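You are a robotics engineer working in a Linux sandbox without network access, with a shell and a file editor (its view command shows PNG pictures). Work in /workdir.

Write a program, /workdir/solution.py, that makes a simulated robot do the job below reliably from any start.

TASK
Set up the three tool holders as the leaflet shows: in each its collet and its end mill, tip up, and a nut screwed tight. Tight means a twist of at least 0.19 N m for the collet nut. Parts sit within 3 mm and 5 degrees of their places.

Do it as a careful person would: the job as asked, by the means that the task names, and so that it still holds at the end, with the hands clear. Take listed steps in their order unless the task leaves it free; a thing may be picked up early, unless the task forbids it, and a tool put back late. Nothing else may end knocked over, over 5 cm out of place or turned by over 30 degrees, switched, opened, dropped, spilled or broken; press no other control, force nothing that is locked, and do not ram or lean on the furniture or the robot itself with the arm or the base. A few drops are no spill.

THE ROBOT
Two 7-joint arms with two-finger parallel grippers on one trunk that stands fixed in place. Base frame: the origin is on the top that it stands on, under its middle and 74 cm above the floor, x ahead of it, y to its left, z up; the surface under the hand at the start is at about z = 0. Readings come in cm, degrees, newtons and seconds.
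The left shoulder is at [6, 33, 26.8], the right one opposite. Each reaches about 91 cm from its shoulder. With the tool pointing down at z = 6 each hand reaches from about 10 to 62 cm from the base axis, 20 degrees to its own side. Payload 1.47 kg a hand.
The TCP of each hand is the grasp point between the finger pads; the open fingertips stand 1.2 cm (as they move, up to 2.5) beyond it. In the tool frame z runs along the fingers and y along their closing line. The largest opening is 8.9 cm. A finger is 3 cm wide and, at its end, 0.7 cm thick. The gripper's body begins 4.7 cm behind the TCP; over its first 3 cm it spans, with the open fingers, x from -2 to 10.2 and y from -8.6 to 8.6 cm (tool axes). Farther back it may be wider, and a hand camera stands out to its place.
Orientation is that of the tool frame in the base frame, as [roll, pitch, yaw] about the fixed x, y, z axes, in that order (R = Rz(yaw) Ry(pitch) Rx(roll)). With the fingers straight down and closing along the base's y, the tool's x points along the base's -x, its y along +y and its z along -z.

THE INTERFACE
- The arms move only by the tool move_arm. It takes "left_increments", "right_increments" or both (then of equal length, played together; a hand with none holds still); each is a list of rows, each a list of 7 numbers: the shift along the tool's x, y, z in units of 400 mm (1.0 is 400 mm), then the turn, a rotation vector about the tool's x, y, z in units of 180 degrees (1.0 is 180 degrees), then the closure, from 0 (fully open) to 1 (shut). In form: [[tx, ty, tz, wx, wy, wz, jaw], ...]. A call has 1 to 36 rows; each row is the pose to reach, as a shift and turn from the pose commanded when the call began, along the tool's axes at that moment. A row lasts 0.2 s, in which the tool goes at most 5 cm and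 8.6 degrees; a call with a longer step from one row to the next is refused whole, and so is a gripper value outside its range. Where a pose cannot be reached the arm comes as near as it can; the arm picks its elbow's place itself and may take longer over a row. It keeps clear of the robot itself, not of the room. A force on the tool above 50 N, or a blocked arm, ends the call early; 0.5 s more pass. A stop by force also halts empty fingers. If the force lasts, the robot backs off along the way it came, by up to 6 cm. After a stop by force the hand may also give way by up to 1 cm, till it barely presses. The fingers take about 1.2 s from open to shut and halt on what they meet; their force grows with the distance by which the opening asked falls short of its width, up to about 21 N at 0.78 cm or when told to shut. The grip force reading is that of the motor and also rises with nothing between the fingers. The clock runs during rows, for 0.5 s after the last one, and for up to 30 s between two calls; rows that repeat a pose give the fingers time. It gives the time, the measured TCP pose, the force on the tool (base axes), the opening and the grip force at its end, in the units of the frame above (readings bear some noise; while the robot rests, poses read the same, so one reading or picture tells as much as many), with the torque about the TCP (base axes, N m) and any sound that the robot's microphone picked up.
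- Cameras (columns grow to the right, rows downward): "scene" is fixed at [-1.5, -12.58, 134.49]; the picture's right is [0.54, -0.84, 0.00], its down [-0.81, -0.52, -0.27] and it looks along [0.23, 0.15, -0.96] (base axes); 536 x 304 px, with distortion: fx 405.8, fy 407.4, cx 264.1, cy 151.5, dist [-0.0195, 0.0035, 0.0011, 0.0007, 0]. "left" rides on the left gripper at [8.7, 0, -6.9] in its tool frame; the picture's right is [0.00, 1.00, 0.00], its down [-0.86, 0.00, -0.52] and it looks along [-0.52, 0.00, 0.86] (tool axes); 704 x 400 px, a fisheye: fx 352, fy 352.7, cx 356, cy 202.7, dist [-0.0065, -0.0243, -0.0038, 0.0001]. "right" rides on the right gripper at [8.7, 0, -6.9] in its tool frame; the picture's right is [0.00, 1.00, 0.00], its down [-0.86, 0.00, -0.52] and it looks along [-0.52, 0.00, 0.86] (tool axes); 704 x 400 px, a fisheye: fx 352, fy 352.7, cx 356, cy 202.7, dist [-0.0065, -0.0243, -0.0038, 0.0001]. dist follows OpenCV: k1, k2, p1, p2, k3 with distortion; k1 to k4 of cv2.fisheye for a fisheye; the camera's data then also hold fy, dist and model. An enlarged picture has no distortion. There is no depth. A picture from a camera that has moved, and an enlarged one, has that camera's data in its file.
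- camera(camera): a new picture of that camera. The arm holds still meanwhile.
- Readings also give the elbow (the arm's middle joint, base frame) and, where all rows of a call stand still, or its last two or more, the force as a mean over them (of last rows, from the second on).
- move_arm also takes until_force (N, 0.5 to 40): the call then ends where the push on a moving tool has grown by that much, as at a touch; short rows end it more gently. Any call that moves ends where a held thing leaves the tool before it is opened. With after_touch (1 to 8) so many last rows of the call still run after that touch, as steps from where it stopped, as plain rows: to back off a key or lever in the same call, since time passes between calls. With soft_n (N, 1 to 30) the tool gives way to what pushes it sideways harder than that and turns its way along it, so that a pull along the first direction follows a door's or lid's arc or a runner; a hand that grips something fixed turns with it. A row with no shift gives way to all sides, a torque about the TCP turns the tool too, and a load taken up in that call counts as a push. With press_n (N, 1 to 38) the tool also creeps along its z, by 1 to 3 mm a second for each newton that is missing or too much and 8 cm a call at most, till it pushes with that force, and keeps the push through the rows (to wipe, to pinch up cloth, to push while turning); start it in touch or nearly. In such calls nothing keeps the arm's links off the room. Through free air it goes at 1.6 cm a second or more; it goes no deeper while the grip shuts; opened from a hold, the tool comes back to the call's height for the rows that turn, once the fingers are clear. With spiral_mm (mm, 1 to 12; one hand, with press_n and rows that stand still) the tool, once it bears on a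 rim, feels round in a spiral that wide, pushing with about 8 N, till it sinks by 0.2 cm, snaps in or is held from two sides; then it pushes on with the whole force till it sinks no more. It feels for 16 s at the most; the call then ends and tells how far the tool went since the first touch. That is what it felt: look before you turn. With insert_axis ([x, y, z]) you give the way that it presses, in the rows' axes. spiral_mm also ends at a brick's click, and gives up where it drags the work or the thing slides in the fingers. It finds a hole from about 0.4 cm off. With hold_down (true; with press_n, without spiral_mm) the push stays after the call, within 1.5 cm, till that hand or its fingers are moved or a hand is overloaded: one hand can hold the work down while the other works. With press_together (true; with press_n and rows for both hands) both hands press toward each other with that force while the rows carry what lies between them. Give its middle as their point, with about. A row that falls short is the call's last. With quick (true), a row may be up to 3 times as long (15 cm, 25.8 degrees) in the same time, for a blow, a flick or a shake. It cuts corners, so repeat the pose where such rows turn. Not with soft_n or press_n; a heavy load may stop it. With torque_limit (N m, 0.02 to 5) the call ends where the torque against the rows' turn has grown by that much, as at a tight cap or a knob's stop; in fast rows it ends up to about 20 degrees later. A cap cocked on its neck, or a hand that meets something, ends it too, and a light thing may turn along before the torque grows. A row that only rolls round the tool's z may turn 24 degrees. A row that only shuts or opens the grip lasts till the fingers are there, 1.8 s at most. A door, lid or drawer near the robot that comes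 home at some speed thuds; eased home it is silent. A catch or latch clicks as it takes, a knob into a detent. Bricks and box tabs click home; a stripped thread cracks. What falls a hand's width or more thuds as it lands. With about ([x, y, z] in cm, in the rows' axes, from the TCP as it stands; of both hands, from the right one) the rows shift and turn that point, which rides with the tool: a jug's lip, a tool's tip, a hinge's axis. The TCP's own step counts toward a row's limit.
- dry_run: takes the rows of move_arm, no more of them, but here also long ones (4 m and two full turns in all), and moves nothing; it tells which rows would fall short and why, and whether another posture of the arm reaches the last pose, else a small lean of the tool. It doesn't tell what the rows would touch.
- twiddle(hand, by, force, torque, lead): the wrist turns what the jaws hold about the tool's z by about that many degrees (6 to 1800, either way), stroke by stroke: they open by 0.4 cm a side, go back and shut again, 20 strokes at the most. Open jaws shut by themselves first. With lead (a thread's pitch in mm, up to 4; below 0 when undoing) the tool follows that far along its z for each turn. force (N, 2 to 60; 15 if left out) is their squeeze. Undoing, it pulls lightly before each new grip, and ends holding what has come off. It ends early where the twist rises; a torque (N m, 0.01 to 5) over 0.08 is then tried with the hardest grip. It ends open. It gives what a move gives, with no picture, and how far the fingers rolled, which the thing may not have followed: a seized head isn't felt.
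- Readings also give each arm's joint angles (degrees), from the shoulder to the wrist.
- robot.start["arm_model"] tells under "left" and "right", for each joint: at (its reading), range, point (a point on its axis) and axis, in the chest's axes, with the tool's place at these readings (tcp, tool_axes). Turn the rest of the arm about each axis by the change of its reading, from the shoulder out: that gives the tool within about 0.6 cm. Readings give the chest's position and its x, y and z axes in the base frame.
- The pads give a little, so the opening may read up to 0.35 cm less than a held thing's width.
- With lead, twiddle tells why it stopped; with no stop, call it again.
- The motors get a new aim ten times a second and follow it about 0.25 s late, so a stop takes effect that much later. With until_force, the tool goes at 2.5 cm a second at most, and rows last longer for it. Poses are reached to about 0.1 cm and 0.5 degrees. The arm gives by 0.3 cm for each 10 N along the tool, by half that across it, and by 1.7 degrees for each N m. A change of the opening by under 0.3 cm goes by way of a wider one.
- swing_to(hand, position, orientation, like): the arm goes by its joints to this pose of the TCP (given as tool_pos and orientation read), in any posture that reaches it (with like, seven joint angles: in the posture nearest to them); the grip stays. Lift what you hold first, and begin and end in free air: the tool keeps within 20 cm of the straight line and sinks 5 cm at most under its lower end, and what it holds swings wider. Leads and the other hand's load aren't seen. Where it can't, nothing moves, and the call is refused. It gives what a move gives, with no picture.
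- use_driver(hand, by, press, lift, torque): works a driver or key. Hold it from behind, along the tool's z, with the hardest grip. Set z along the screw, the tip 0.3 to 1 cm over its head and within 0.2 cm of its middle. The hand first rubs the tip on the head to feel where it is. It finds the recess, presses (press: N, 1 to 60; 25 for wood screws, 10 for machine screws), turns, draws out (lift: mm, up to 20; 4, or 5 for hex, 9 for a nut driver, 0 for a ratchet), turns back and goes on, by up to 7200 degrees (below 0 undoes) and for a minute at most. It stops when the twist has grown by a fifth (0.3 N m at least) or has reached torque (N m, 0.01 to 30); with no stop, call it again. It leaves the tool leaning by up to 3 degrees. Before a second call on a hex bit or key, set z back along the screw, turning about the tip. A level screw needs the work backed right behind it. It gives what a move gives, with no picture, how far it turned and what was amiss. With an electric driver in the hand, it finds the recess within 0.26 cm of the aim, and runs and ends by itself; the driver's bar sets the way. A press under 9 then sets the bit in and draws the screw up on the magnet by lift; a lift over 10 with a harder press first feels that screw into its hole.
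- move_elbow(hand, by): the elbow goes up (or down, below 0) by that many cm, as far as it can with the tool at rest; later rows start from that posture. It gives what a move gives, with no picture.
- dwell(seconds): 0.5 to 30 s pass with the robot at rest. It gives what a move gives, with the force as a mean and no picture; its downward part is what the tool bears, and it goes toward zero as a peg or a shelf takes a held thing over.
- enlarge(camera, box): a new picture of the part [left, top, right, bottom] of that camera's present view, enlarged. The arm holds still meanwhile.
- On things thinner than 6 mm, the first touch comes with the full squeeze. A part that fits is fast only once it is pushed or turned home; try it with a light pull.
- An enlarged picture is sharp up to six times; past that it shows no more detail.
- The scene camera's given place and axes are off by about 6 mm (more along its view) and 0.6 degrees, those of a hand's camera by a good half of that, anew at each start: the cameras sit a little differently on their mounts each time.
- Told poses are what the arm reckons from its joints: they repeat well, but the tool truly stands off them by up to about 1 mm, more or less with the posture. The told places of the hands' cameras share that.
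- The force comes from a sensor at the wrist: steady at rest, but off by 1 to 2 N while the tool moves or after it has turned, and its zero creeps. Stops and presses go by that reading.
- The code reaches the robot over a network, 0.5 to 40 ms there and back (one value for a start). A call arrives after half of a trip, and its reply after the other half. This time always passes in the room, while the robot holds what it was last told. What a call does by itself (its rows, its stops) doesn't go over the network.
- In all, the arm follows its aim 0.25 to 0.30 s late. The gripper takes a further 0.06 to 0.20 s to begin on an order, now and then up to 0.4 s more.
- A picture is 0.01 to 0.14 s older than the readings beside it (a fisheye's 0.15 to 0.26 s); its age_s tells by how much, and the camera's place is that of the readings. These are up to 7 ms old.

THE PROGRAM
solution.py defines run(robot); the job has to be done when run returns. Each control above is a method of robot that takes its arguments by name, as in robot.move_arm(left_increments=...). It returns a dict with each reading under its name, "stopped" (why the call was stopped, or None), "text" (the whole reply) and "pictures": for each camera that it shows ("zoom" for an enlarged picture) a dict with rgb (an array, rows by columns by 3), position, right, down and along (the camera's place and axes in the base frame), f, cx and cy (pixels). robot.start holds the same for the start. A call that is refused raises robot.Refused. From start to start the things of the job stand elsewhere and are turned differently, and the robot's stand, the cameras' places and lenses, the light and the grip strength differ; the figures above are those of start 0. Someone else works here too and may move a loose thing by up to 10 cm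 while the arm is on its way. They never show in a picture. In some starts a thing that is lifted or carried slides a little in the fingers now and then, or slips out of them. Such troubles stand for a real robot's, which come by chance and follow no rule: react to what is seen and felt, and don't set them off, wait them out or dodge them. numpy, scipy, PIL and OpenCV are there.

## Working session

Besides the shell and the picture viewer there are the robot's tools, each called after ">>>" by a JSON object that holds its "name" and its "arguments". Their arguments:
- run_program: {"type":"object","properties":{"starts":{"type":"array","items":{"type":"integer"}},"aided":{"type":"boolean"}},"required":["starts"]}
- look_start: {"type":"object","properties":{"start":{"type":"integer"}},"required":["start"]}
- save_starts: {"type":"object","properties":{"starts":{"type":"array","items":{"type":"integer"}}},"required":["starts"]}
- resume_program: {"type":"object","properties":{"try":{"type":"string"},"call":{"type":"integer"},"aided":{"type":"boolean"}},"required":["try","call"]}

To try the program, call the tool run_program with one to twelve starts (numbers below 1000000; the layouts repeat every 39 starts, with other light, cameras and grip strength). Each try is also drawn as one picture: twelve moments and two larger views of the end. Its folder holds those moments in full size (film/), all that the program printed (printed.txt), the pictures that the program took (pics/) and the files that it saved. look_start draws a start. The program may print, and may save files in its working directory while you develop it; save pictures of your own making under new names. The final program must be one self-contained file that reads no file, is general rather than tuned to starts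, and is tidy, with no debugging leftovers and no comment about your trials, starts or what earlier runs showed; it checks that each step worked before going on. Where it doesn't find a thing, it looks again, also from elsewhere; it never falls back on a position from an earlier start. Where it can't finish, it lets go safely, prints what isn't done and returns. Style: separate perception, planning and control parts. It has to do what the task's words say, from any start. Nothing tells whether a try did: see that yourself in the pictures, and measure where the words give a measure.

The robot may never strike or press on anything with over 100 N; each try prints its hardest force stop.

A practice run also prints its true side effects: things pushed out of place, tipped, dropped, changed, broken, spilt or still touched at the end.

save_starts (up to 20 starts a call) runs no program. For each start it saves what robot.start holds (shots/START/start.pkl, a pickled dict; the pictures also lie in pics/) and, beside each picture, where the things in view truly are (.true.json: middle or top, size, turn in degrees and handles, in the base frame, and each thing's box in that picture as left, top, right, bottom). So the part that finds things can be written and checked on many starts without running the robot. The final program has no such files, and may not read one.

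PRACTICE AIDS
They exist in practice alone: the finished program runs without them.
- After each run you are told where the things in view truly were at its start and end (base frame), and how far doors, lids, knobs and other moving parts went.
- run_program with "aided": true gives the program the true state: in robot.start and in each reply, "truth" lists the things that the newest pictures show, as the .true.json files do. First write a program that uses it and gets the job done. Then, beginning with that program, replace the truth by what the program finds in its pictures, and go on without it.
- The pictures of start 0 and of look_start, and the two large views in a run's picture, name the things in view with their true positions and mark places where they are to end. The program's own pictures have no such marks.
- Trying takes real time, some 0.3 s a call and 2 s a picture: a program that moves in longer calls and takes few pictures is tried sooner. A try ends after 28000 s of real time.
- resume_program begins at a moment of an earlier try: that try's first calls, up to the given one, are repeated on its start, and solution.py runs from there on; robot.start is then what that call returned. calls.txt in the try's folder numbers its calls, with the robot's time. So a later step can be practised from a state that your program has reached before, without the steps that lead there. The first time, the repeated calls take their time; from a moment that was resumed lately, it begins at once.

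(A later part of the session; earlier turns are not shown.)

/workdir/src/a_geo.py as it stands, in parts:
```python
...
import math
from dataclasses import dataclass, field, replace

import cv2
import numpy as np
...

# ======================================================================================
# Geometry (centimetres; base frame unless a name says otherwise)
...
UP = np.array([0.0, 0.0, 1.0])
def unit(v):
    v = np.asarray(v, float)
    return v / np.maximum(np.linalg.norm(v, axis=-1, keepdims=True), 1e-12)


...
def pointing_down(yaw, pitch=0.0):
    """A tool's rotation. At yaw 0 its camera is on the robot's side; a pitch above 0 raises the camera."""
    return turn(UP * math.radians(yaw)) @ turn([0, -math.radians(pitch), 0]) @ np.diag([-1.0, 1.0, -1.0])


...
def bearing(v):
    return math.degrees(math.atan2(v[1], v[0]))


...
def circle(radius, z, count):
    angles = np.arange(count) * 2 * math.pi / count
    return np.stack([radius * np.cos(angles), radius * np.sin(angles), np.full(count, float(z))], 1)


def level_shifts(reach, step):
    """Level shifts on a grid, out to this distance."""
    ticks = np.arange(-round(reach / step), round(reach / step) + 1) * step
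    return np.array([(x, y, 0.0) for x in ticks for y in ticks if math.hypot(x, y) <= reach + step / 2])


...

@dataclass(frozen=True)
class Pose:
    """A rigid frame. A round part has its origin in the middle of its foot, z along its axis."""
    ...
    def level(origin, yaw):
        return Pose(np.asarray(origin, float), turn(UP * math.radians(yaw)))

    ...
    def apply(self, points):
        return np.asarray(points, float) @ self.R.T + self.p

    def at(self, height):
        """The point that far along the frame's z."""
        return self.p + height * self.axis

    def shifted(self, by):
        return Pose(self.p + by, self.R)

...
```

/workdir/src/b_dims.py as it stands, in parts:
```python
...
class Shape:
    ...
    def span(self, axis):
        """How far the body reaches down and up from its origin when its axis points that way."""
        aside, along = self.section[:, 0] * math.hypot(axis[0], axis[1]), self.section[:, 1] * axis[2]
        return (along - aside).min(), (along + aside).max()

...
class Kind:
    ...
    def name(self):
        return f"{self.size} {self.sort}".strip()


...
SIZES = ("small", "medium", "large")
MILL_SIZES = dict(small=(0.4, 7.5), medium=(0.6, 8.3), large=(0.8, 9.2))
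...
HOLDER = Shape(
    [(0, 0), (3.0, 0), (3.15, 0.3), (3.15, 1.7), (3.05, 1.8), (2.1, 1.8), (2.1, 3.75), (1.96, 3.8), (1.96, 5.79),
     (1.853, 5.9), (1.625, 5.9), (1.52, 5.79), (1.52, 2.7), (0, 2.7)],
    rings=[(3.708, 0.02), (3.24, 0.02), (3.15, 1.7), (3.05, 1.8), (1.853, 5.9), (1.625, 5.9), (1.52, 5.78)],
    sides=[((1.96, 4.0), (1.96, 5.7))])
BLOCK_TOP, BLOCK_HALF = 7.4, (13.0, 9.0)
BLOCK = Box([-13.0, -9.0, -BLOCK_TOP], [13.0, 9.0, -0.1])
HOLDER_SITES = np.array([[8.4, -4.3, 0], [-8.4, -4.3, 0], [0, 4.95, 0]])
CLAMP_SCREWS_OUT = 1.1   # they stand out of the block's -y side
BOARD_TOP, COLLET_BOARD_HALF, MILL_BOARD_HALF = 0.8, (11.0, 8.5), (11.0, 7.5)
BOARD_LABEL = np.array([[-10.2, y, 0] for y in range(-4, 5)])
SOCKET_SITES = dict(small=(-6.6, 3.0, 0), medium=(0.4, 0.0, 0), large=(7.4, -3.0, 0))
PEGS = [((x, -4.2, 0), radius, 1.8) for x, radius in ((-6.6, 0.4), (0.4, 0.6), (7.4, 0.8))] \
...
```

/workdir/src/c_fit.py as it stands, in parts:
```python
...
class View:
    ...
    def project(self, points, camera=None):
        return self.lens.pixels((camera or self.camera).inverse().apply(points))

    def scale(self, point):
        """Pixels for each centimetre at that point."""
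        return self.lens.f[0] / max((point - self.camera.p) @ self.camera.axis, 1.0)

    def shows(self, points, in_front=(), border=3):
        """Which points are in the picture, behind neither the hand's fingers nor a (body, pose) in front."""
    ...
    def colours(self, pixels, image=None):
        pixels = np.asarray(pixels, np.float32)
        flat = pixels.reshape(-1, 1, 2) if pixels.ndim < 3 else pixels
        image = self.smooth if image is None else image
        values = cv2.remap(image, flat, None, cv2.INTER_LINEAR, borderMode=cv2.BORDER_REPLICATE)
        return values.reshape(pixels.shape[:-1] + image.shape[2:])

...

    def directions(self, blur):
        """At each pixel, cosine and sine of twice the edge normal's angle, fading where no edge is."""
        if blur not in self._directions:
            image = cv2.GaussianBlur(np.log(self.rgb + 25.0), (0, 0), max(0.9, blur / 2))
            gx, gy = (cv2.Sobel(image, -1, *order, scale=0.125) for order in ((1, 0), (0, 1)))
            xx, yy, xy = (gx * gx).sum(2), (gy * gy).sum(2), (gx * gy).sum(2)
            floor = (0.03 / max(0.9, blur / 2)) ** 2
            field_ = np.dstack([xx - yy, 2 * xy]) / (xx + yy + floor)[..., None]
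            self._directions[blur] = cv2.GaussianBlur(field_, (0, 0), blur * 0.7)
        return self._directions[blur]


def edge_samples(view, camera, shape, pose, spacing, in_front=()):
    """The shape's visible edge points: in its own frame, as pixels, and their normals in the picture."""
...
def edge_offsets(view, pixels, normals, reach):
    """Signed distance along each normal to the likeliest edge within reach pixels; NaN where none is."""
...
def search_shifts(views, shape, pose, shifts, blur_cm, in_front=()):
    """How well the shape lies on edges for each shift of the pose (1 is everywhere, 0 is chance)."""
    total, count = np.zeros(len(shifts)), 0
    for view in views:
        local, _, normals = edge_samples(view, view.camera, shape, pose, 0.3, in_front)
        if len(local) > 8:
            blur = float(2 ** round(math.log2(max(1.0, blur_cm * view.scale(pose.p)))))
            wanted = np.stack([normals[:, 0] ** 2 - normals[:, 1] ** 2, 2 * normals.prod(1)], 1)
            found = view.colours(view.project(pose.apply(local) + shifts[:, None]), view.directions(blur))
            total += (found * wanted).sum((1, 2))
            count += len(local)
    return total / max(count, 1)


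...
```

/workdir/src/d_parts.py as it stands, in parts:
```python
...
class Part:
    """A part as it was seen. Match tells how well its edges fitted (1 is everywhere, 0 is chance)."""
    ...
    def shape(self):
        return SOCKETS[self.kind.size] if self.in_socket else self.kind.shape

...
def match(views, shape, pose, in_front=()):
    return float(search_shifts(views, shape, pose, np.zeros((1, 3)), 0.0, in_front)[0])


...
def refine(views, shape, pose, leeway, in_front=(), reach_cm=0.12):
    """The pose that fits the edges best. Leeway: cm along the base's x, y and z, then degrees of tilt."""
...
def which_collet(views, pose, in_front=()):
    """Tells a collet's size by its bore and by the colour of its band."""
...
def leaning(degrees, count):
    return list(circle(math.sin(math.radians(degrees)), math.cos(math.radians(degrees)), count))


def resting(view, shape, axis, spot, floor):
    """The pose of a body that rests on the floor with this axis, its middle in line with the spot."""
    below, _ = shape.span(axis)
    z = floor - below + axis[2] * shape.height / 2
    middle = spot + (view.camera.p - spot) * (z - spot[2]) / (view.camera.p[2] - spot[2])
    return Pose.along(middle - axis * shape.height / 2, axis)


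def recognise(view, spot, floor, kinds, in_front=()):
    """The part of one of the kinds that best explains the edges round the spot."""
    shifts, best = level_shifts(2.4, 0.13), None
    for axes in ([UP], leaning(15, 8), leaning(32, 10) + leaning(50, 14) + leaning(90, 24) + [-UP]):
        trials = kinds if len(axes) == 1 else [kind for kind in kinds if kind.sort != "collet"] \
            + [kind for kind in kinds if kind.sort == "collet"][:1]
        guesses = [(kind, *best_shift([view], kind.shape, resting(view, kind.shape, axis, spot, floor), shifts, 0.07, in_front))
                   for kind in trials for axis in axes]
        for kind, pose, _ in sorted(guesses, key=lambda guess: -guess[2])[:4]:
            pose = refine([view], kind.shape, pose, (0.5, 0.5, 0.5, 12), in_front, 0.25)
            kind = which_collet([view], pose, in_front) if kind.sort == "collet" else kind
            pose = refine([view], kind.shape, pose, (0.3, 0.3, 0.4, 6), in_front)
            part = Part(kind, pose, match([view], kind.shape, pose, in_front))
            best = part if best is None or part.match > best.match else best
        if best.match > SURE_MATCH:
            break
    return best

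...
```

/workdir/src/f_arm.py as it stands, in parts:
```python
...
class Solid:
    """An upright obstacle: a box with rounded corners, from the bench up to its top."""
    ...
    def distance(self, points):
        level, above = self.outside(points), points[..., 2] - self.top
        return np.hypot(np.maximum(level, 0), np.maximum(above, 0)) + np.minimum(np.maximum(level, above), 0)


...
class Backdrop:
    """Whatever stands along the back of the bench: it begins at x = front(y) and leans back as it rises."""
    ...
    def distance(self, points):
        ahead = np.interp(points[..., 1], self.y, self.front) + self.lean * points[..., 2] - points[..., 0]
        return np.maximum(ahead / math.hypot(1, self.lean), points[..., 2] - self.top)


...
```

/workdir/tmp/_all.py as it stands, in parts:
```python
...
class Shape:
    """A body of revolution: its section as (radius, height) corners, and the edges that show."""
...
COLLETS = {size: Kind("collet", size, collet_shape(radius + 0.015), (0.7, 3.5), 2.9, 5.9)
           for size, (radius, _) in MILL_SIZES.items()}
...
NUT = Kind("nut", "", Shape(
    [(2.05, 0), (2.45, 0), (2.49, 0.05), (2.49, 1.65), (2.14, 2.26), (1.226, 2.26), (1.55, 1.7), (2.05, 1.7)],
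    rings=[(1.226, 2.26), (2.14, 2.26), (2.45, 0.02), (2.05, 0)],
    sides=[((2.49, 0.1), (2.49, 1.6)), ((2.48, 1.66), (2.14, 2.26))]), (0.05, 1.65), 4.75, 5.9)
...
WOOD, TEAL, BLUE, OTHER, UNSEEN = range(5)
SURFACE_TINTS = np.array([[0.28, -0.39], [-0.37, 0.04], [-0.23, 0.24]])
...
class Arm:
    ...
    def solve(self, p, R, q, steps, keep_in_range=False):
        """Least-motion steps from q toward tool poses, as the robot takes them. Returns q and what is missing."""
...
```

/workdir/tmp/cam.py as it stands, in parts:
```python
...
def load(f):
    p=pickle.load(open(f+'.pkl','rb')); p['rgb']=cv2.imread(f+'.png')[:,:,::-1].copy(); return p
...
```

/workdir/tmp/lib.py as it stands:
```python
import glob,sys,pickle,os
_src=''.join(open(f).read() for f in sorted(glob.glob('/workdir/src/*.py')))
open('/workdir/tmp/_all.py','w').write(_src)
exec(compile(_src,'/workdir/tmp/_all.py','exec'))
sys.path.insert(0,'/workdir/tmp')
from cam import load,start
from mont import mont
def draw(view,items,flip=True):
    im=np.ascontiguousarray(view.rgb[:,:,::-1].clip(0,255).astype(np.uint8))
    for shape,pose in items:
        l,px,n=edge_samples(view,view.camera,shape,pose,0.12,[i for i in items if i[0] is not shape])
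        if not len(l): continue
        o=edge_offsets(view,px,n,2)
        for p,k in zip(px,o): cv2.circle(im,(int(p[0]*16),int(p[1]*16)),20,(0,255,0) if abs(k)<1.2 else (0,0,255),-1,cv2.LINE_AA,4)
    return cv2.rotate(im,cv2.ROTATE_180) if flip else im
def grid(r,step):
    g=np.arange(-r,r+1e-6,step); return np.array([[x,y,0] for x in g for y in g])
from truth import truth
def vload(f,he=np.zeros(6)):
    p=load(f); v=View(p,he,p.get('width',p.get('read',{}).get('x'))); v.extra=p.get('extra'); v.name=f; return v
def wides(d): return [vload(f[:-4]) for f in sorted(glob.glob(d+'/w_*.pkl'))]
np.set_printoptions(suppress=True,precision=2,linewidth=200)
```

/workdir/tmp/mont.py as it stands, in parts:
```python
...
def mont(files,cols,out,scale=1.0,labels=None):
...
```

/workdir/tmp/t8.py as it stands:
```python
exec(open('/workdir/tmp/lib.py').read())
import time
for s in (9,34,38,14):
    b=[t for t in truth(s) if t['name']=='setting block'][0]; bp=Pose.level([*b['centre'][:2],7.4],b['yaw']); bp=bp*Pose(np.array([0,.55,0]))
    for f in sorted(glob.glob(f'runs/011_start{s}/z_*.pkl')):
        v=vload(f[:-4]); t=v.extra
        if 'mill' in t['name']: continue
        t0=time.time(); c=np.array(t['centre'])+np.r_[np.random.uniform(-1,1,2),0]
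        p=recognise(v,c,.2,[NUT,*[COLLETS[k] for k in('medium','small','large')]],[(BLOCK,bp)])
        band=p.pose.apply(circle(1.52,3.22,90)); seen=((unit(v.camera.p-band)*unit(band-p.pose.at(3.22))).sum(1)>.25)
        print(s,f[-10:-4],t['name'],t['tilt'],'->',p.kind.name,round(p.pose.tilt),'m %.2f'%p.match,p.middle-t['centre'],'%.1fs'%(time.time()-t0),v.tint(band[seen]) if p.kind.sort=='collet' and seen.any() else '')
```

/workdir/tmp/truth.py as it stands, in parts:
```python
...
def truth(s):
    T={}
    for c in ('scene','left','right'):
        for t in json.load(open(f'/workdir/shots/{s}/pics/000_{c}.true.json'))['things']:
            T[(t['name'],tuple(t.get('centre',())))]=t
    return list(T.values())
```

View /workdir/tmp/a.png

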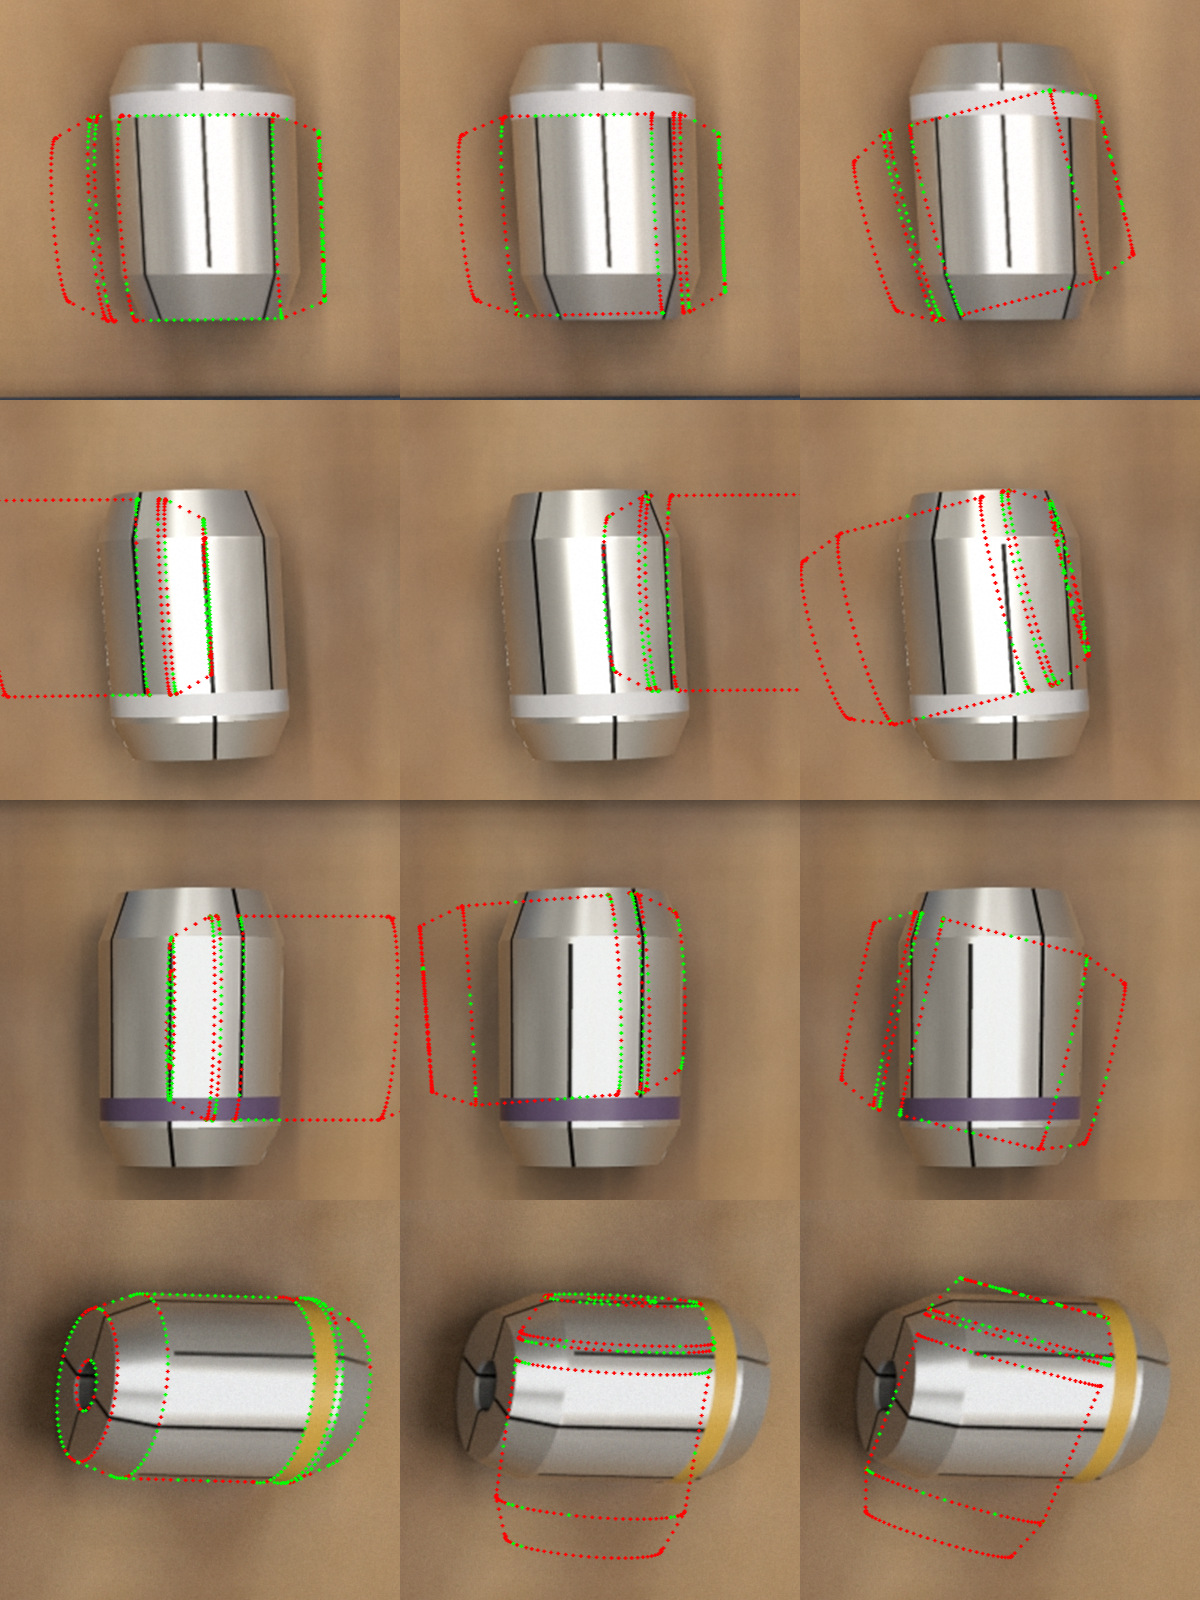

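```bash
cd /workdir; python3 - <<'E'
s=open('/workdir/src/c_fit.py').read()
s=s.replace('''    def directions(self, blur):''','''    @cached_property
    def surfaces(self):
        """What each pixel shows: WOOD, TEAL, BLUE or OTHER. The bench sets the white balance."""
        logs = np.log(self.smooth + 4)
        tints, light = logs[..., [0, 2]] - logs[..., 1:2], logs[..., 1]
        woody = np.linalg.norm(tints - SURFACE_TINTS[WOOD], axis=-1) < 0.2
        if woody.mean() > 0.03:
            tints = tints - np.median(tints[woody], axis=0) + SURFACE_TINTS[WOOD]
        light = light - np.median(light[woody] if woody.mean() > 0.03 else light)
        depth = np.clip(tints @ SURFACE_TINTS.T / (SURFACE_TINTS ** 2).sum(1), 0.72, 1.6)
        misfit = np.linalg.norm(tints[..., None, :] - depth[..., None] * SURFACE_TINTS, axis=-1)
        labels = np.where(misfit.min(-1) < 0.09, misfit.argmin(-1), OTHER)
        labels[(labels == WOOD) & ((light < -0.62) | (light > 0.5))] = OTHER
        return labels.astype(np.uint8)

    def surfaces_at(self, points, in_front=()):
        """The surface seen toward each point, or UNSEEN."""
        pixels = np.clip(np.round(self.project(points)), 0, self.lens.size - 1).astype(int)
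        flat = points.reshape(-1, 3)
        seen = self.shows(flat, in_front) & (unit(flat - self.camera.p) @ self.camera.axis > 0.48)
        return np.where(seen.reshape(points.shape[:-1]), self.surfaces[pixels[..., 1], pixels[..., 0]], UNSEEN)

    def directions(self, blur):''')
s=s.replace('''            total += (found * wanted).sum((1, 2))
''','''            total += np.maximum((found * wanted).sum(2), -0.1).sum(1)
''')
open('/workdir/src/c_fit.py','w').write(s)
s=open('/workdir/src/a_geo.py').read()
s=s.replace("from dataclasses import dataclass, field, replace\n","from dataclasses import dataclass, field, replace\nfrom functools import cached_property\n")
open('/workdir/src/a_geo.py','w').write(s)
s=open('/workdir/src/d_parts.py').read()
i=s.index('def recognise')
s=s[:i]+'''def outline(view, shape, pose):
    """The corners of the body's outline in the picture."""
    points = np.concatenate([circle(r, z, 24) for r, z in shape.section])
    return cv2.convexHull(view.project(pose.apply(points)).astype(np.float32))[:, 0]


def stands_out(wide, shape, pose, shifts):
    """For each shift, how much more the inside of the outline differs from the surfaces than its surround does."""
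    corners = outline(wide, shape, pose)
    ring = np.r_[corners, corners[:1]]
    length = np.r_[0, np.cumsum(np.linalg.norm(np.diff(ring, axis=0), axis=1))]
    ring = np.stack([np.interp(np.linspace(0, length[-1], 28, endpoint=False), length, v) for v in ring.T], 1)
    outward = unit(np.roll(ring, -1, 0) - np.roll(ring, 1, 0))[:, ::-1] * [1, -1] * wide.scale(pose.p)
    outward *= np.sign((outward * (ring - ring.mean(0))).sum())
    middle = pose.at(shape.height / 2)
    moves = (wide.project(middle + shifts) - wide.project(middle))[:, None]
    strange = (wide.surfaces == OTHER).astype(np.float32)
    inside, outside = (wide.colours(ring + k * outward + moves, strange).mean(1) for k in (-0.4 * min(1, shape.radius), 0.5))
    return inside - outside


def recognise(wide, close, spot, floor, kinds, in_front):
    """The part of one of the kinds that best explains what a wide and a close view show round the spot."""
    shifts, best, best_worth = level_shifts(2.4, 0.13), None, -1.0
    unlike = list({kind.size * (kind.sort != "collet") + kind.sort: kind for kind in kinds}.values())
    for axes in ([UP], leaning(15, 8), leaning(32, 10) + leaning(50, 14) + leaning(90, 24) + [-UP]):
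        guesses = []
        for kind, axis in itertools.product(kinds if len(axes) == 1 else unlike, axes):
            pose = resting(close, kind.shape, axis, spot, floor)
            worth = search_shifts([close], kind.shape, pose, shifts, 0.07, in_front) \\
                + 0.5 * stands_out(wide, kind.shape, pose, shifts)
            guesses.append((worth.max(), kind, pose.shifted(shifts[worth.argmax()])))
        for _, kind, pose in sorted(guesses, key=lambda guess: -guess[0])[:5]:
            pose = refine([close], kind.shape, pose, (0.5, 0.5, 0.4, 12), in_front, 0.25)
            kind = which_collet([close], pose, in_front) if kind.sort == "collet" else kind
            pose = refine([close], kind.shape, pose, (0.3, 0.3, 0.4, 6), in_front)
            part = Part(kind, pose, match([close], kind.shape, pose, in_front))
            worth = part.match + 0.4 * stands_out(wide, kind.shape, pose, np.zeros((1, 3)))[0]
            if worth > best_worth:
                best, best_worth = part, worth
        if best.match > SURE_MATCH:
            break
    return best

SURE_MATCH=0.62
'''
open('/workdir/src/d_parts.py','w').write(s)
s=open('/workdir/tmp/t8.py').read()
s=s.replace("p=recognise(v,c","w=vload(f'runs/011_start{s}/w_'+f.split('_')[-2]); p=recognise(w,v,c").replace("        print(s,f[-10","        R.append((v,p))\n        if t['tilt']>20 or p.match<.7: print('so %.2f'%stands_out(w,p.kind.shape,p.pose,np.zeros((1,3)))[0],s,f[-10").replace("import time","import time; R=[]")
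s+="\npickle.dump([(v.name,p.kind.name,p.pose.p,p.pose.R) for v,p in R],open('tmp/fits.pkl','wb'))\n"
open('/workdir/tmp/t8.py','w').write(s)
E
python3 tmp/t8.py
cat > tmp/t10.py <<'E'
exec(open('/workdir/tmp/lib.py').read())
F=pickle.load(open('tmp/fits.pkl','rb'))
def study(items,shape_of,names):
    # per ring: robust (dr,dz)
    V=[(vload(n),shape_of(k),Pose(p,R)) for n,k,p,R in items]
    for idx,nm in enumerate(names):
        A=[];B=[];tot=0
        for v,S,p in V:
            S1=Shape(S.section,[S.rings[idx]],[])
            l,px,n=edge_samples(v,v.camera,S1,p,0.06)
            if not len(l): continue
            o=edge_offsets(v,px,n,5); ok=np.isfinite(o); tot+=len(o)
            J=np.stack([((v.project(p.apply(l+d*1e-3))-px)*n).sum(1)*1e3 for d in (unit(l*[1,1,0]),UP)],1)
            A.append(J[ok]);B.append(o[ok])
        if not tot: continue
        A=np.concatenate(A);B=np.concatenate(B); d=np.zeros(2)
        for soft in(5,3,2,1,.6,.6):
            w=1/(1+((B-A@d)/soft)**2)**2; d=np.linalg.solve(A.T@(A*w[:,None])+np.eye(2)*400,A.T@(w*B))
        print('  ',nm,d.round(3).tolist(),'%.2f/%d'%(np.sum(abs(B-A@d)<1)/tot,tot))
    for k,sd in enumerate(V[0][1].sides):
        o=[]
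        for v,S,p in V:
            try: l,px,n=edge_samples(v,v.camera,Shape(S.section,[],[sd]),p,0.06)
            except ValueError: continue
            if len(l): o+=list(edge_offsets(v,px,n,4)/(((v.project(p.apply(l+unit(l*[1,1,0])*1e-3))-px)*n).sum(1)*1e3))
        print('   side',sd,np.nanpercentile(o,[25,50,75]).round(3).tolist(),np.isfinite(o).mean().round(2))
cs=lambda k:COLLETS[k.split()[0]].shape
for nm,sel in (('upright',lambda R:R[2,2]>.9),('lying',lambda R:R[2,2]<.9)):
    print(nm); study([f for f in F if 'collet' in f[1] and sel(f[3])],cs,COLLETS['medium'].shape.rings)
print('nut'); study([f for f in F if 'nut' in f[1]],lambda k:NUT.shape,NUT.shape.rings)
E
python3 tmp/t10.py
```

```text
so 0.89 9 z_L1_5 large collet 90 -> large collet 90 m 0.61 [-0.09 -0.21 -0.71] 1.8s [ 0.02 -0.01]
so 0.53 9 z_L2_1 small collet 0 -> small collet 0 m 0.67 [-0.05 -0.17 -0.88] 0.3s [ 0.31 -0.91]
so 1.00 9 z_L2_5 large collet 90 -> large collet 90 m 0.54 [-0.03 -0.23 -0.69] 1.8s [ 0.02 -0.01]
so 0.55 9 z_L3_1 small collet 0 -> small collet 0 m 0.68 [ 0.01 -0.13 -0.87] 0.3s [ 0.31 -0.92]
so 0.51 34 z_L1_1 small collet 0 -> small collet 0 m 0.70 [ 0.06  0.48 -0.81] 0.3s [ 0.32 -0.93]
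so 0.57 34 z_L2_1 small collet 0 -> small collet 0 m 0.65 [ 0.1   0.48 -0.81] 0.3s [ 0.31 -0.79]
so 1.00 34 z_L2_3 medium collet 90 -> medium collet 90 m 0.63 [ 0.07  0.51 -0.88] 1.8s [0.2  0.27]
so 1.00 34 z_L2_5 large collet 90 -> large collet 90 m 0.56 [ 0.15  0.48 -0.89] 1.8s [ 0.01 -0.02]
so 1.00 34 z_L3_3 medium collet 90 -> medium collet 90 m 0.62 [ 0.13  0.45 -0.68] 1.7s [0.2  0.25]
so 0.97 34 z_L3_5 large collet 90 -> large collet 90 m 0.47 [ 0.2   0.42 -0.7 ] 1.8s [ 0.01 -0.02]
so 0.57 38 z_L0_3 medium collet 46 -> medium collet 46 m 0.73 [ 0.13 -0.25  0.45] 1.4s [0.16 0.33]
so 0.73 38 z_L0_5 large collet 0 -> large collet 0 m 0.69 [ 0.14 -0.29  0.48] 0.3s [ 0.12 -0.1 ]
so 0.67 38 z_L1_1 small collet 90 -> small collet 90 m 0.51 [ 0.05 -0.25  0.34] 2.0s [ 0.23 -0.83]
so 0.66 38 z_L1_3 medium collet 46 -> medium collet 46 m 0.71 [ 0.07 -0.31  0.6 ] 1.8s [0.2  0.32]
so 0.64 38 z_R0_5 large collet 0 -> large collet 0 m 0.69 [-0.36  0.17 -0.16] 0.3s [ 0.1  -0.11]
upright
   (1.2, 4.1) [0.001, -0.0] 0.97/1500
   (0.715, 4.1) [-0.001, 0.005] 0.87/846
   (0.615, 4.0) [-0.002, -0.006] 0.82/726
   (1.5, 3.5) [0.002, -0.011] 0.65/1649
   (1.51, 3.4) [-0.001, 0.001] 0.69/1220
   (1.51, 3.05) [-0.001, 0.002] 0.87/999
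   (1.5, 0.7) [-0.003, -0.012] 0.85/962
   (1.25, 0) [-0.028, -0.108] 0.42/360
   side ((1.5, 0.75), (1.5, 3.0)) [-0.014, -0.002, 0.002] 0.99
   side ((1.5, 3.5), (1.2, 4.1)) [-0.006, -0.002, 0.0] 1.0
   side ((1.25, 0), (1.5, 0.7)) [-0.011, -0.005, -0.001] 0.99
lying
   (1.2, 4.1) [-0.002, 0.001] 0.80/755
   (0.715, 4.1) [0.001, 0.002] 0.76/243
   (0.615, 4.0) [-0.004, -0.001] 0.66/178
   (1.5, 3.5) [0.004, 0.0] 0.70/844
   (1.51, 3.4) [-0.002, -0.001] 0.87/789
   (1.51, 3.05) [-0.001, -0.001] 0.89/765
   (1.5, 0.7) [0.002, 0.0] 0.80/756
   (1.25, 0) [-0.049, -0.005] 0.75/764
   (0.615, 0) [-0.021, 0.02] 0.62/239
   side ((1.5, 0.75), (1.5, 3.0)) [-0.001, 0.002, 0.006] 1.0
   side ((1.5, 3.5), (1.2, 4.1)) [-0.008, -0.001, 0.004] 0.85
   side ((1.25, 0), (1.5, 0.7)) [-0.03, -0.015, -0.003] 0.94
nut
   (1.226, 2.26) [-0.0, -0.0] 0.99/2816
   (2.14, 2.26) [0.001, 0.002] 0.97/4928
   (2.45, 0.02) [-0.022, 0.012] 0.35/63
   (2.05, 0) [-0.021, 0.022] 0.78/738
   side ((2.49, 0.1), (2.49, 1.6)) [-0.014, -0.006, -0.002] 1.0
   side ((2.48, 1.66), (2.14, 2.26)) [-0.002, 0.001, 0.005] 1.0
```

```bash
cd /workdir; sed -i 's/(1\.25, 0)/(1.2, 0)/g' src/b_dims.py; sed -i 's/a pitch above 0 raises the camera/a pitch below 0 raises the camera/' src/a_geo.py
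python3 - <<'E'
s=open('/workdir/src/f_arm.py').read()
i=s.index('@dataclass(frozen=True)\nclass Solid'); j=s.index('MAST = ')
solid=s[i:j]; s=s[:i]+s[j:]
open('/workdir/src/f_arm.py','w').write(s)
b=open('/workdir/src/b_dims.py').read()
k=b.index('# ======')
b=b[:k]+solid+b[k:]
open('/workdir/src/b_dims.py','w').write(b)
E
cat > src/e_scene.py <<'E'


# ======================================================================================
# Perception: the bench as a whole
# ======================================================================================

CELL = 0.25
PLAN = np.stack(np.meshgrid(np.arange(-4, 72, CELL), np.arange(-62, 62, CELL), [0.0]), -1)[:, :, 0]


def disc(diameter):
    return cv2.getStructuringElement(cv2.MORPH_ELLIPSE, (int(diameter / CELL) | 1,) * 2)


def find_rectangle(views, z, half, surface, against, taken=None):
    """The level rectangle of this size that shows the surface, as a pose, and its score (1 at the best)."""
    labels = np.array([view.surfaces_at(PLAN + z * UP) for view in views])
    pro, contra = (labels == surface).sum(0), np.isin(labels, against).sum(0)
    shown = (pro / np.maximum(pro + contra, 1)).astype(np.float32)
    if taken is not None:
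        shown[taken.outside(PLAN) < 0.5] = 0
    evidence = np.dstack([shown - (contra / np.maximum(pro + contra, 1)).astype(np.float32), shown])
    side, middle = int(math.hypot(*PLAN.shape[:2])), np.array(PLAN.shape[1::-1]) / 2
    size = tuple(int(2 * h / CELL) | 1 for h in half)

    def best_at(yaw):
        warp = cv2.getRotationMatrix2D(tuple(middle), yaw, 1.0)
        warp[:, 2] += side / 2 - middle
        turned = cv2.warpAffine(evidence, warp, (side, side))
        inside = cv2.boxFilter(turned, -1, size, normalize=False)
        around = cv2.boxFilter(turned[..., 1], -1, (size[0] + 12, size[1] + 12), normalize=False) - inside[..., 1]
        _, score, _, at = cv2.minMaxLoc(cv2.GaussianBlur(inside[..., 0] - around, (0, 0), 2))
        place = PLAN[0, 0, :2] + CELL * (cv2.invertAffineTransform(warp) @ [*at, 1])
        return score / (size[0] * size[1]), yaw, Pose.level([*place, z], yaw)

    _, rough, _ = max((best_at(yaw) for yaw in range(0, 180, 6)), key=lambda found: found[0])
    score, _, pose = max((best_at(rough + by) for by in np.arange(-4, 4.1, 1)), key=lambda found: found[0])
    return pose, score


def right_way_round(views, pose, marks):
    """The pose or its half turn: the one that has something other than plain surface at the marks."""
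    def marked(way):
        labels = np.concatenate([view.surfaces_at(way.apply(marks)) for view in views])
        return (labels == OTHER).sum() / max((labels != UNSEEN).sum(), 1)
    return max((pose, Pose.level(pose.p, pose.yaw + 180)), key=marked)


def find_block(views):
    """The setting block's top, or None."""
    pose, score = find_rectangle(views, BLOCK_TOP, BLOCK_HALF, TEAL, [WOOD, BLUE])
    marks = np.concatenate([site + circle(2.0, 1.0, 12) for site in HOLDER_SITES])
    return right_way_round(views, pose, marks) if score > 0.45 else None


def block_from_holders(holders, rough):
    """The block's pose that puts its sites on the holders."""
    places = np.array([holder.p for holder in holders])
    sites = HOLDER_SITES[[np.linalg.norm(rough.apply(HOLDER_SITES) - place, axis=1).argmin() for place in places]]
    a, b = (np.dot(points - points.mean(0), [1, 1j, 0]) for points in (sites, places))
    turned = Pose.level(np.zeros(3), math.degrees(np.angle(np.vdot(a, b))))
    return turned.shifted(np.r_[(places.mean(0) - turned.apply(sites.mean(0)))[:2], BLOCK_TOP])


def find_boards(views):
    """The collet board and the end mill board; None for one that is not seen."""
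    halves, boards, taken = [COLLET_BOARD_HALF, MILL_BOARD_HALF], [None, None], None
    for _ in halves:
        found = {k: find_rectangle(views, BOARD_TOP, half, BLUE, [WOOD], taken)
                 for k, half in enumerate(halves) if boards[k] is None}
        k = max(found, key=lambda k: found[k][1])
        pose, score = found[k]
        if score > 0.5:
            boards[k] = right_way_round(views, pose, BOARD_LABEL + np.array([[[x, 0, 0]] for x in (-0.4, 0, 0.4)]))
            taken = Solid(pose.p, BOARD_TOP, halves[k], yaw=pose.yaw)
    return boards


class Bench:
    """What is known of the things on the bench, and of what is in each holder."""

    def __init__(self, bases):
        self.bases = bases
        self.block = self.collet_board = self.mill_board = None
        self.holders, self.fitted = {}, {size: [] for size in SIZES}
        self.parts, self.backdrop = [], Backdrop()
        self.bare = np.zeros(PLAN.shape[:2], bool)

    def footprints(self):
        """The block and the boards."""
        things = (self.block, BLOCK_HALF), (self.collet_board, COLLET_BOARD_HALF), (self.mill_board, MILL_BOARD_HALF)
        return [Solid(pose.p, pose.p[2], half, yaw=pose.yaw) for pose, half in things if pose]

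    def floor(self, point):
        return max([0.0] + [solid.top for solid in self.footprints() if solid.outside(point) < 0])

    def stack(self, size):
        """A holder and what it holds, as (shape, pose)."""
        holder = self.holders[size]
        return [(HOLDER, holder)] + [(kind.shape, holder.shifted(kind.seat * UP)) for kind in self.fitted[size]]

    def in_front(self, but=None):
        """What may hide something else, as (body, pose)."""
        bodies = [(BLOCK, self.block)] + [(part.shape, part.pose) for part in self.parts if part is not but]
        return bodies + [body for size in self.holders for body in self.stack(size)]

    def solids(self, but=None):
        """Everything on the bench, except one part or the top of one holder."""
        solids = self.footprints() + [Solid(base, 1.4, radius=6.4) for base in self.bases]
        if self.block:
            screws = self.block.apply([0, -BLOCK_HALF[1], 0])
            solids.append(Solid(screws, BLOCK_TOP - 1.5, (10.5, CLAMP_SCREWS_OUT), yaw=self.block.yaw))
        if self.collet_board:
            solids += [Solid(self.collet_board.apply(at), top, radius=radius) for at, radius, top in PEGS]
        if self.mill_board:
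            solids += [Solid(self.mill_board.apply(at), 3.45, radius=MILL_SIZES[size][0] + 0.5)
                       for size, at in SOCKET_SITES.items()]
        for size, holder in self.holders.items():
            solids.append(Solid(holder.p, BLOCK_TOP + 1.8, radius=HOLDER.radius))
            if size != but:
                solids.append(Solid(holder.p, BLOCK_TOP + HOLDER.height, radius=2.1))
                solids += [Solid(holder.p, pose.p[2] + shape.height, radius=shape.radius)
                           for shape, pose in self.stack(size)[1:]]
        for part in self.parts:
            if part is not but:
                shape, axis = part.kind.shape, part.pose.axis
                solids.append(Solid(part.middle, part.pose.p[2] + shape.span(axis)[1],
                                    (math.hypot(axis[0], axis[1]) * shape.height * 0.35, 0.0), shape.radius, bearing(axis)))
        return solids

    def note_bare(self, view):
        self.bare |= view.surfaces_at(PLAN) == WOOD

    def find_backdrop(self):
        """Takes whatever is large, far out and not bare bench for the backdrop."""
        taken = ~self.bare & (PLAN[..., 0] > 30)
        for solid in self.footprints():
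            taken &= solid.outside(PLAN) > 1.5
        taken = cv2.morphologyEx(taken.astype(np.uint8), cv2.MORPH_OPEN, disc(7)) > 0
        taken[:, -1] = True
        front, y = PLAN[0, taken.argmax(1), 0], PLAN[:, 0, 1]
        front = (front + 2.5 * np.maximum(np.abs(y[:, None] - y) - 2.0, 0)).min(1)
        self.backdrop = Backdrop(y, front)

    def spots(self, wide):
        """Places where something small lies, as (how sure, point, floor), the surest first."""
        strange = (wide.surfaces_at(PLAN + 2 * UP) == OTHER).astype(np.uint8)
        unseen = wide.surfaces_at(PLAN + 2 * UP) == UNSEEN
        large = cv2.morphologyEx(strange | unseen, cv2.MORPH_OPEN, disc(7.5))
        small = cv2.morphologyEx(strange, cv2.MORPH_OPEN, disc(0.6)) > cv2.dilate(large, disc(0.6))
        sure = cv2.GaussianBlur(small.astype(np.float32), (0, 0), 1.1 / CELL)
        spots = []
        for row, column in np.argwhere((sure > 0.17) & (sure == cv2.dilate(sure, disc(4.5)))):
            point = PLAN[row, column] + 2 * UP
            raised = point + (wide.camera.p - point) * (BLOCK_TOP - 1) / (wide.camera.p[2] - 2)
            point = raised if self.floor(raised) == BLOCK_TOP else point
            if point[0] > 4 and self.backdrop.distance(point) > 0:
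                spots.append((float(sure[row, column]), point, self.floor(point)))
        return sorted(spots, key=lambda spot: -spot[0])
E
cat > tmp/t11.py <<'E'
exec(open('/workdir/tmp/lib.py').read())
import time
ims=[]
for s in (9,34,38,14):
    W=wides(f'runs/011_start{s}'); T={t['name']:t for t in truth(s)}
    t0=time.time(); B=Bench([np.array([6,33.,0]),np.array([6,-33.,0])])
    B.block=find_block([W[0],W[4]]); print(s,B.block.apply([0,-.55,0]),B.block.yaw,T['setting block']['centre'],T['setting block']['yaw'],find_rectangle([W[0],W[4]], BLOCK_TOP, BLOCK_HALF, TEAL, [WOOD, BLUE])[1])
    B.collet_board,B.mill_board=find_boards(W)
    for b,n in ((B.collet_board,'collet board'),(B.mill_board,'end mill board')): print('  ',b.p,b.yaw,T[n]['centre'],T[n]['yaw'])
    for w in W: B.note_bare(w)
    B.find_backdrop(); print(time.time()-t0)
    im=np.dstack([B.bare*90]*3).astype(np.uint8)
    px=lambda p:(int((p[0]+4)/CELL),int((p[1]+62)/CELL))
    for y,f in zip(B.backdrop.y,B.backdrop.front): cv2.circle(im,px((f,y)),1,(0,0,255))
    for so in B.footprints(): im[abs(so.outside(PLAN))<.2]=(255,100,0)
    P=[t['centre'] for t in truth(s) if 'centre' in t and t['name'].endswith(('collet','nut','mill'))]
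    for p in P: cv2.circle(im,px(p),9,(0,255,0))
    for w in W:
        sp=B.spots(w); print('   ',w.name[-2:],' '.join('%.2f%s'%(k,'*' if min(np.linalg.norm((p-c)[:2]) for c in P)<2.4 else '') for k,p,f in sp))
        for k,p,f in sp: cv2.circle(im,px(p),2,(0,255,255) if k>.4 else (255,0,255),-1)
    ims.append(im[::-1])
mont(ims,4,'tmp/a.png',1.3)
E
python3 tmp/t11.py
```

```text
9 [18.28  3.43  7.4 ] 88.0 [17.6, 3.6, 6.7] 89.0 0.5149716013331702
   [33.61 29.62  0.8 ] 1.0 [33.5, 30.5, 0.9] -90.0
   [ 35.35 -18.58   0.8 ] 3.0000000000000004 [35.1, -19.1, 1.7] -87.0
4.709133625030518
    L0 0.93* 0.83 0.79 0.76 0.75* 0.56 0.47 0.44 0.39 0.35 0.35 0.30 0.29 0.26 0.20 0.20
    L1 0.97 0.95* 0.94* 0.94* 0.72* 0.59* 0.46 0.34 0.29 0.28 0.24 0.18
    L2 0.94* 0.78* 0.77* 0.70* 0.62* 0.58* 0.47 0.47 0.39 0.26
    L3 0.73* 0.72* 0.59* 0.44 0.43 0.42 0.35 0.29
    R0 0.59 0.46 0.44 0.43 0.43 0.39 0.29 0.25 0.23
    R1 0.86 0.50 0.46 0.45 0.44 0.43 0.27*
    R2 0.44 0.34 0.31 0.24 0.22* 0.20
34 [35.83 -4.27  7.4 ] 108.0 [35.6, -4.7, 6.7] 109.0 0.5596278997472277
   [33.77 20.62  0.8 ] 1.0 [33.5, 20.5, 0.9] -90.0
   [ 33.62 -29.12   0.8 ] 0.0 [33.5, -29.5, 1.7] -90.0
4.786154508590698
    L0 1.00 0.95* 0.95* 0.85 0.73 0.71* 0.68* 0.61* 0.57 0.50 0.38
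    L1 0.96 0.95* 0.93* 0.93* 0.73* 0.69* 0.57* 0.25 0.18
    L2 0.95* 0.92* 0.78* 0.73* 0.71* 0.56* 0.23 0.20
    L3 0.90* 0.71* 0.70* 0.34* 0.20
    R0 1.00 0.85 0.76 0.50 0.45 0.40 0.40 0.34 0.30 0.28
    R1 1.00 0.85 0.49 0.48 0.44 0.34 0.18
    R2 0.48 0.47 0.45 0.38 0.33 0.26 0.24*
38 [26.4  -9.74  7.4 ] -91.0 [26.9, -10.0, 6.7] -90.0 0.5554693233243639
   [28.64 15.22  0.8 ] -1.0 [28.5, 15.5, 0.9] -90.0
   [ 27.72 -34.27   0.8 ] -4.0000000000000195 [28.1, -34.6, 1.7] -94.0
5.42468786239624
    L0 0.95* 0.94* 0.68* 0.67* 0.66* 0.63* 0.48 0.27 0.22
    L1 0.94* 0.93* 0.84* 0.67* 0.45 0.36
    L2 0.93* 0.73 0.46 0.40* 0.39 0.37
    L3 0.88 0.65 0.59*
    R0 0.99 0.93* 0.88 0.88* 0.79* 0.77 0.62* 0.56 0.55 0.46 0.46 0.33 0.30* 0.25 0.21 0.18
    R1 0.94 0.63* 0.62* 0.53 0.47 0.44 0.41 0.41 0.37 0.31 0.24 0.20
    R2 0.88 0.47 0.45 0.37 0.31 0.27*
14 [23.95 -3.55  7.4 ] -165.0 [24.1, -4.3, 6.7] -165.0 0.5996617386252446
   [33.62 21.12  0.8 ] 0.0 [33.5, 20.5, 0.9] -90.0
   [ 33.88 -29.12   0.8 ] 0.0 [33.5, -29.5, 1.7] -90.0
4.875186443328857
    L0 0.96* 0.96* 0.85 0.84* 0.76 0.37 0.34 0.31
    L1 0.96 0.94* 0.82* 0.77* 0.73* 0.72 0.66* 0.62* 0.34
    L2 0.92* 0.83* 0.78* 0.76* 0.65* 0.61* 0.29 0.20
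    L3 0.88* 0.20
    R0 1.00 0.97 0.85 0.63 0.54 0.53 0.47 0.46 0.27 0.18
    R1 0.95 0.52 0.46 0.37
    R2 0.51 0.48 0.45 0.43 0.26 0.25* 0.17
```

View /workdir/tmp/a.png

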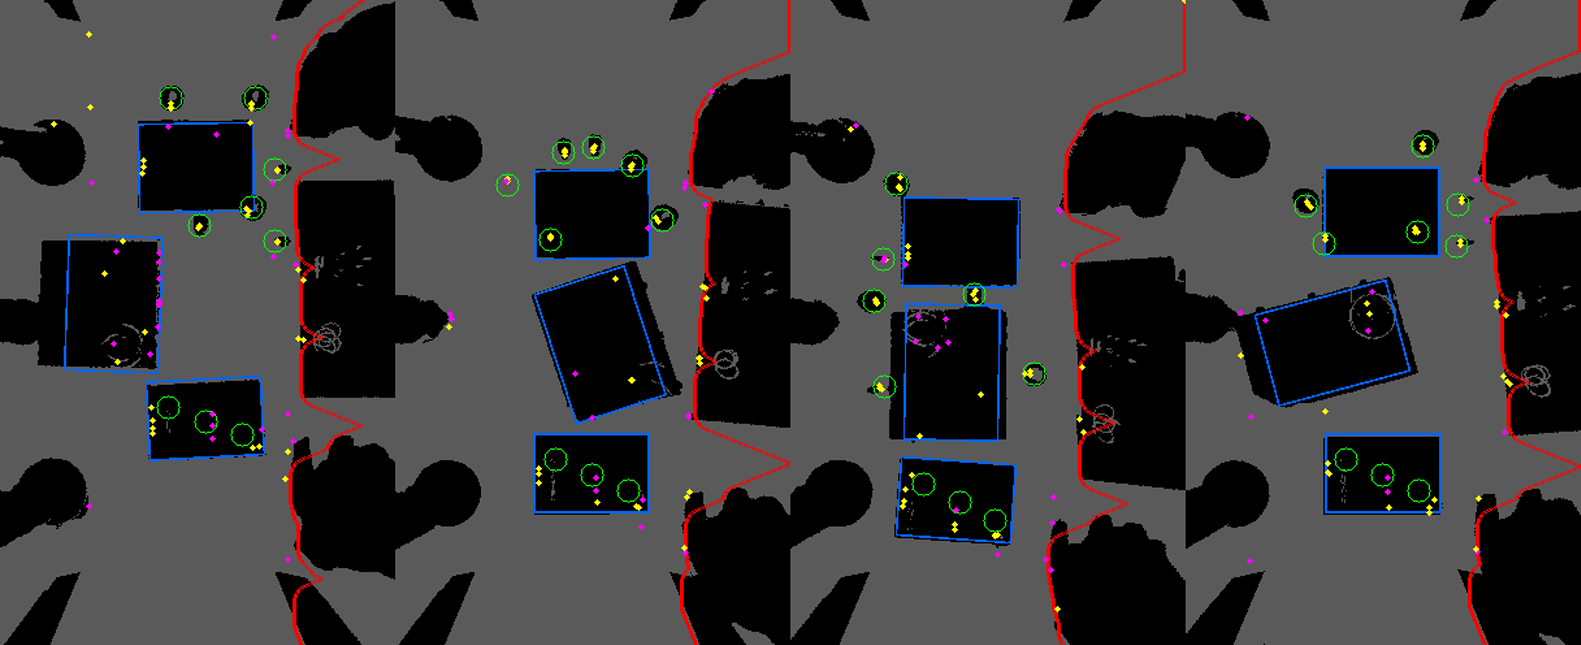

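```bash
cd /workdir; grep -v truth runs/010_start0/printed.txt | cut -c1-330 | tail -22
```

```text
open t 92.1 pos [30.32, 10.79, 17.39] ori [-180.0, -0.1, 89.9] F [0.0, -0.1, -0.2] M [0.01, -0.01, 0.0] w 3.0 ff 0.1 stop None
[46.026 41.727  0.073] 0.9711538461538461
grip t 102.5 pos [46.05, 41.66, 2.93] ori [180.0, -0.2, -90.2] F [0.3, 0.5, 0.3] M [-0.09, 0.03, 0.01] w 4.95 ff 20.9 stop None
hover t 108.2 pos [30.37, 10.84, 22.97] ori [180.0, -0.1, -90.2] F [0.2, 0.0, -1.5] M [-0.02, 0.03, 0.0] w 4.95 ff 21.1 stop None
inhand [-0.054 -0.011  2.858] [0.   0.   2.86] 0.9144144144144144 holder [30.404 10.835  7.384] 0.8
tcp with nut foot at rim [30.323 10.806 16.077]
ins-0.5 t 112.1 pos [30.35, 10.83, 16.66] ori [180.0, -0.1, -90.2] F [-0.2, 0.1, -1.1] M [-0.01, -0.02, 0.0] w 4.95 ff 21.3 stop None
ins0 t 113.6 pos [30.37, 10.82, 16.17] ori [180.0, -0.1, -90.2] F [0.3, 0.1, -1.7] M [-0.02, 0.04, 0.0] w 4.95 ff 21.3 stop None
ins0.3 t 115.0 pos [30.35, 10.78, 15.87] ori [180.0, -0.1, -90.1] F [-0.2, -0.5, -1.3] M [-0.02, -0.01, 0.0] w 4.95 ff 20.6 stop None
stopped stopped in row 4 (left hand): the force on the tool changed by as much as was asked; the commanded pose now lies on the row's line, as far along as the tool got
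ins0.6 t 116.3 pos [30.34, 10.78, 15.7] ori [180.0, -0.1, -90.2] F [-0.3, -0.2, 0.1] M [0.01, 0.05, -0.01] w 4.95 ff 20.1 stop stopped in row 4 (left hand): the force on the tool changed by as much as was asked; the commanded pose now lies on the row's line, as far along as the tool got
tw t 146.9 pos [30.33, 10.85, 15.54] ori [179.9, 0.0, -90.5] F [0.2, 0.3, 0.1] M [-0.04, 0.03, 0.0] w 7.49 ff 0.1 stop None
['fingers rolled: 360.0', 'strokes: 4'] [67.9, -24.2, -25.3, 151.0, -12.7, 51.9, -38.0]
tw t 177.7 pos [30.36, 10.82, 15.48] ori [179.5, -0.2, -90.5] F [0.1, 0.2, 0.1] M [-0.02, 0.01, 0.0] w 7.36 ff 0.0 stop None
['fingers rolled: 360.0', 'strokes: 4'] [68.3, -23.9, -25.9, 150.8, -12.4, 51.9, -38.4]
tw t 208.3 pos [30.38, 10.84, 15.4] ori [178.3, -0.3, -90.7] F [0.0, 0.2, 0.3] M [-0.03, -0.01, 0.0] w 7.36 ff 0.0 stop None
['fingers rolled: 360.0', 'strokes: 4'] [69.6, -23.4, -27.6, 150.1, -11.7, 52.5, -39.5]
tw t 246.1 pos [30.41, 10.9, 15.33] ori [177.8, 0.0, -90.4] F [-0.3, 0.5, 0.2] M [-0.06, -0.04, 0.01] w 7.39 ff 0.0 stop the twist at the wrist rose to the torque asked for
['fingers rolled: 332.0', 'strokes: 5', 'stopped: the twist at the wrist rose to the torque asked for'] [60.6, -21.5, -19.0, 149.9, -6.8, 52.3, -43.2]
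```

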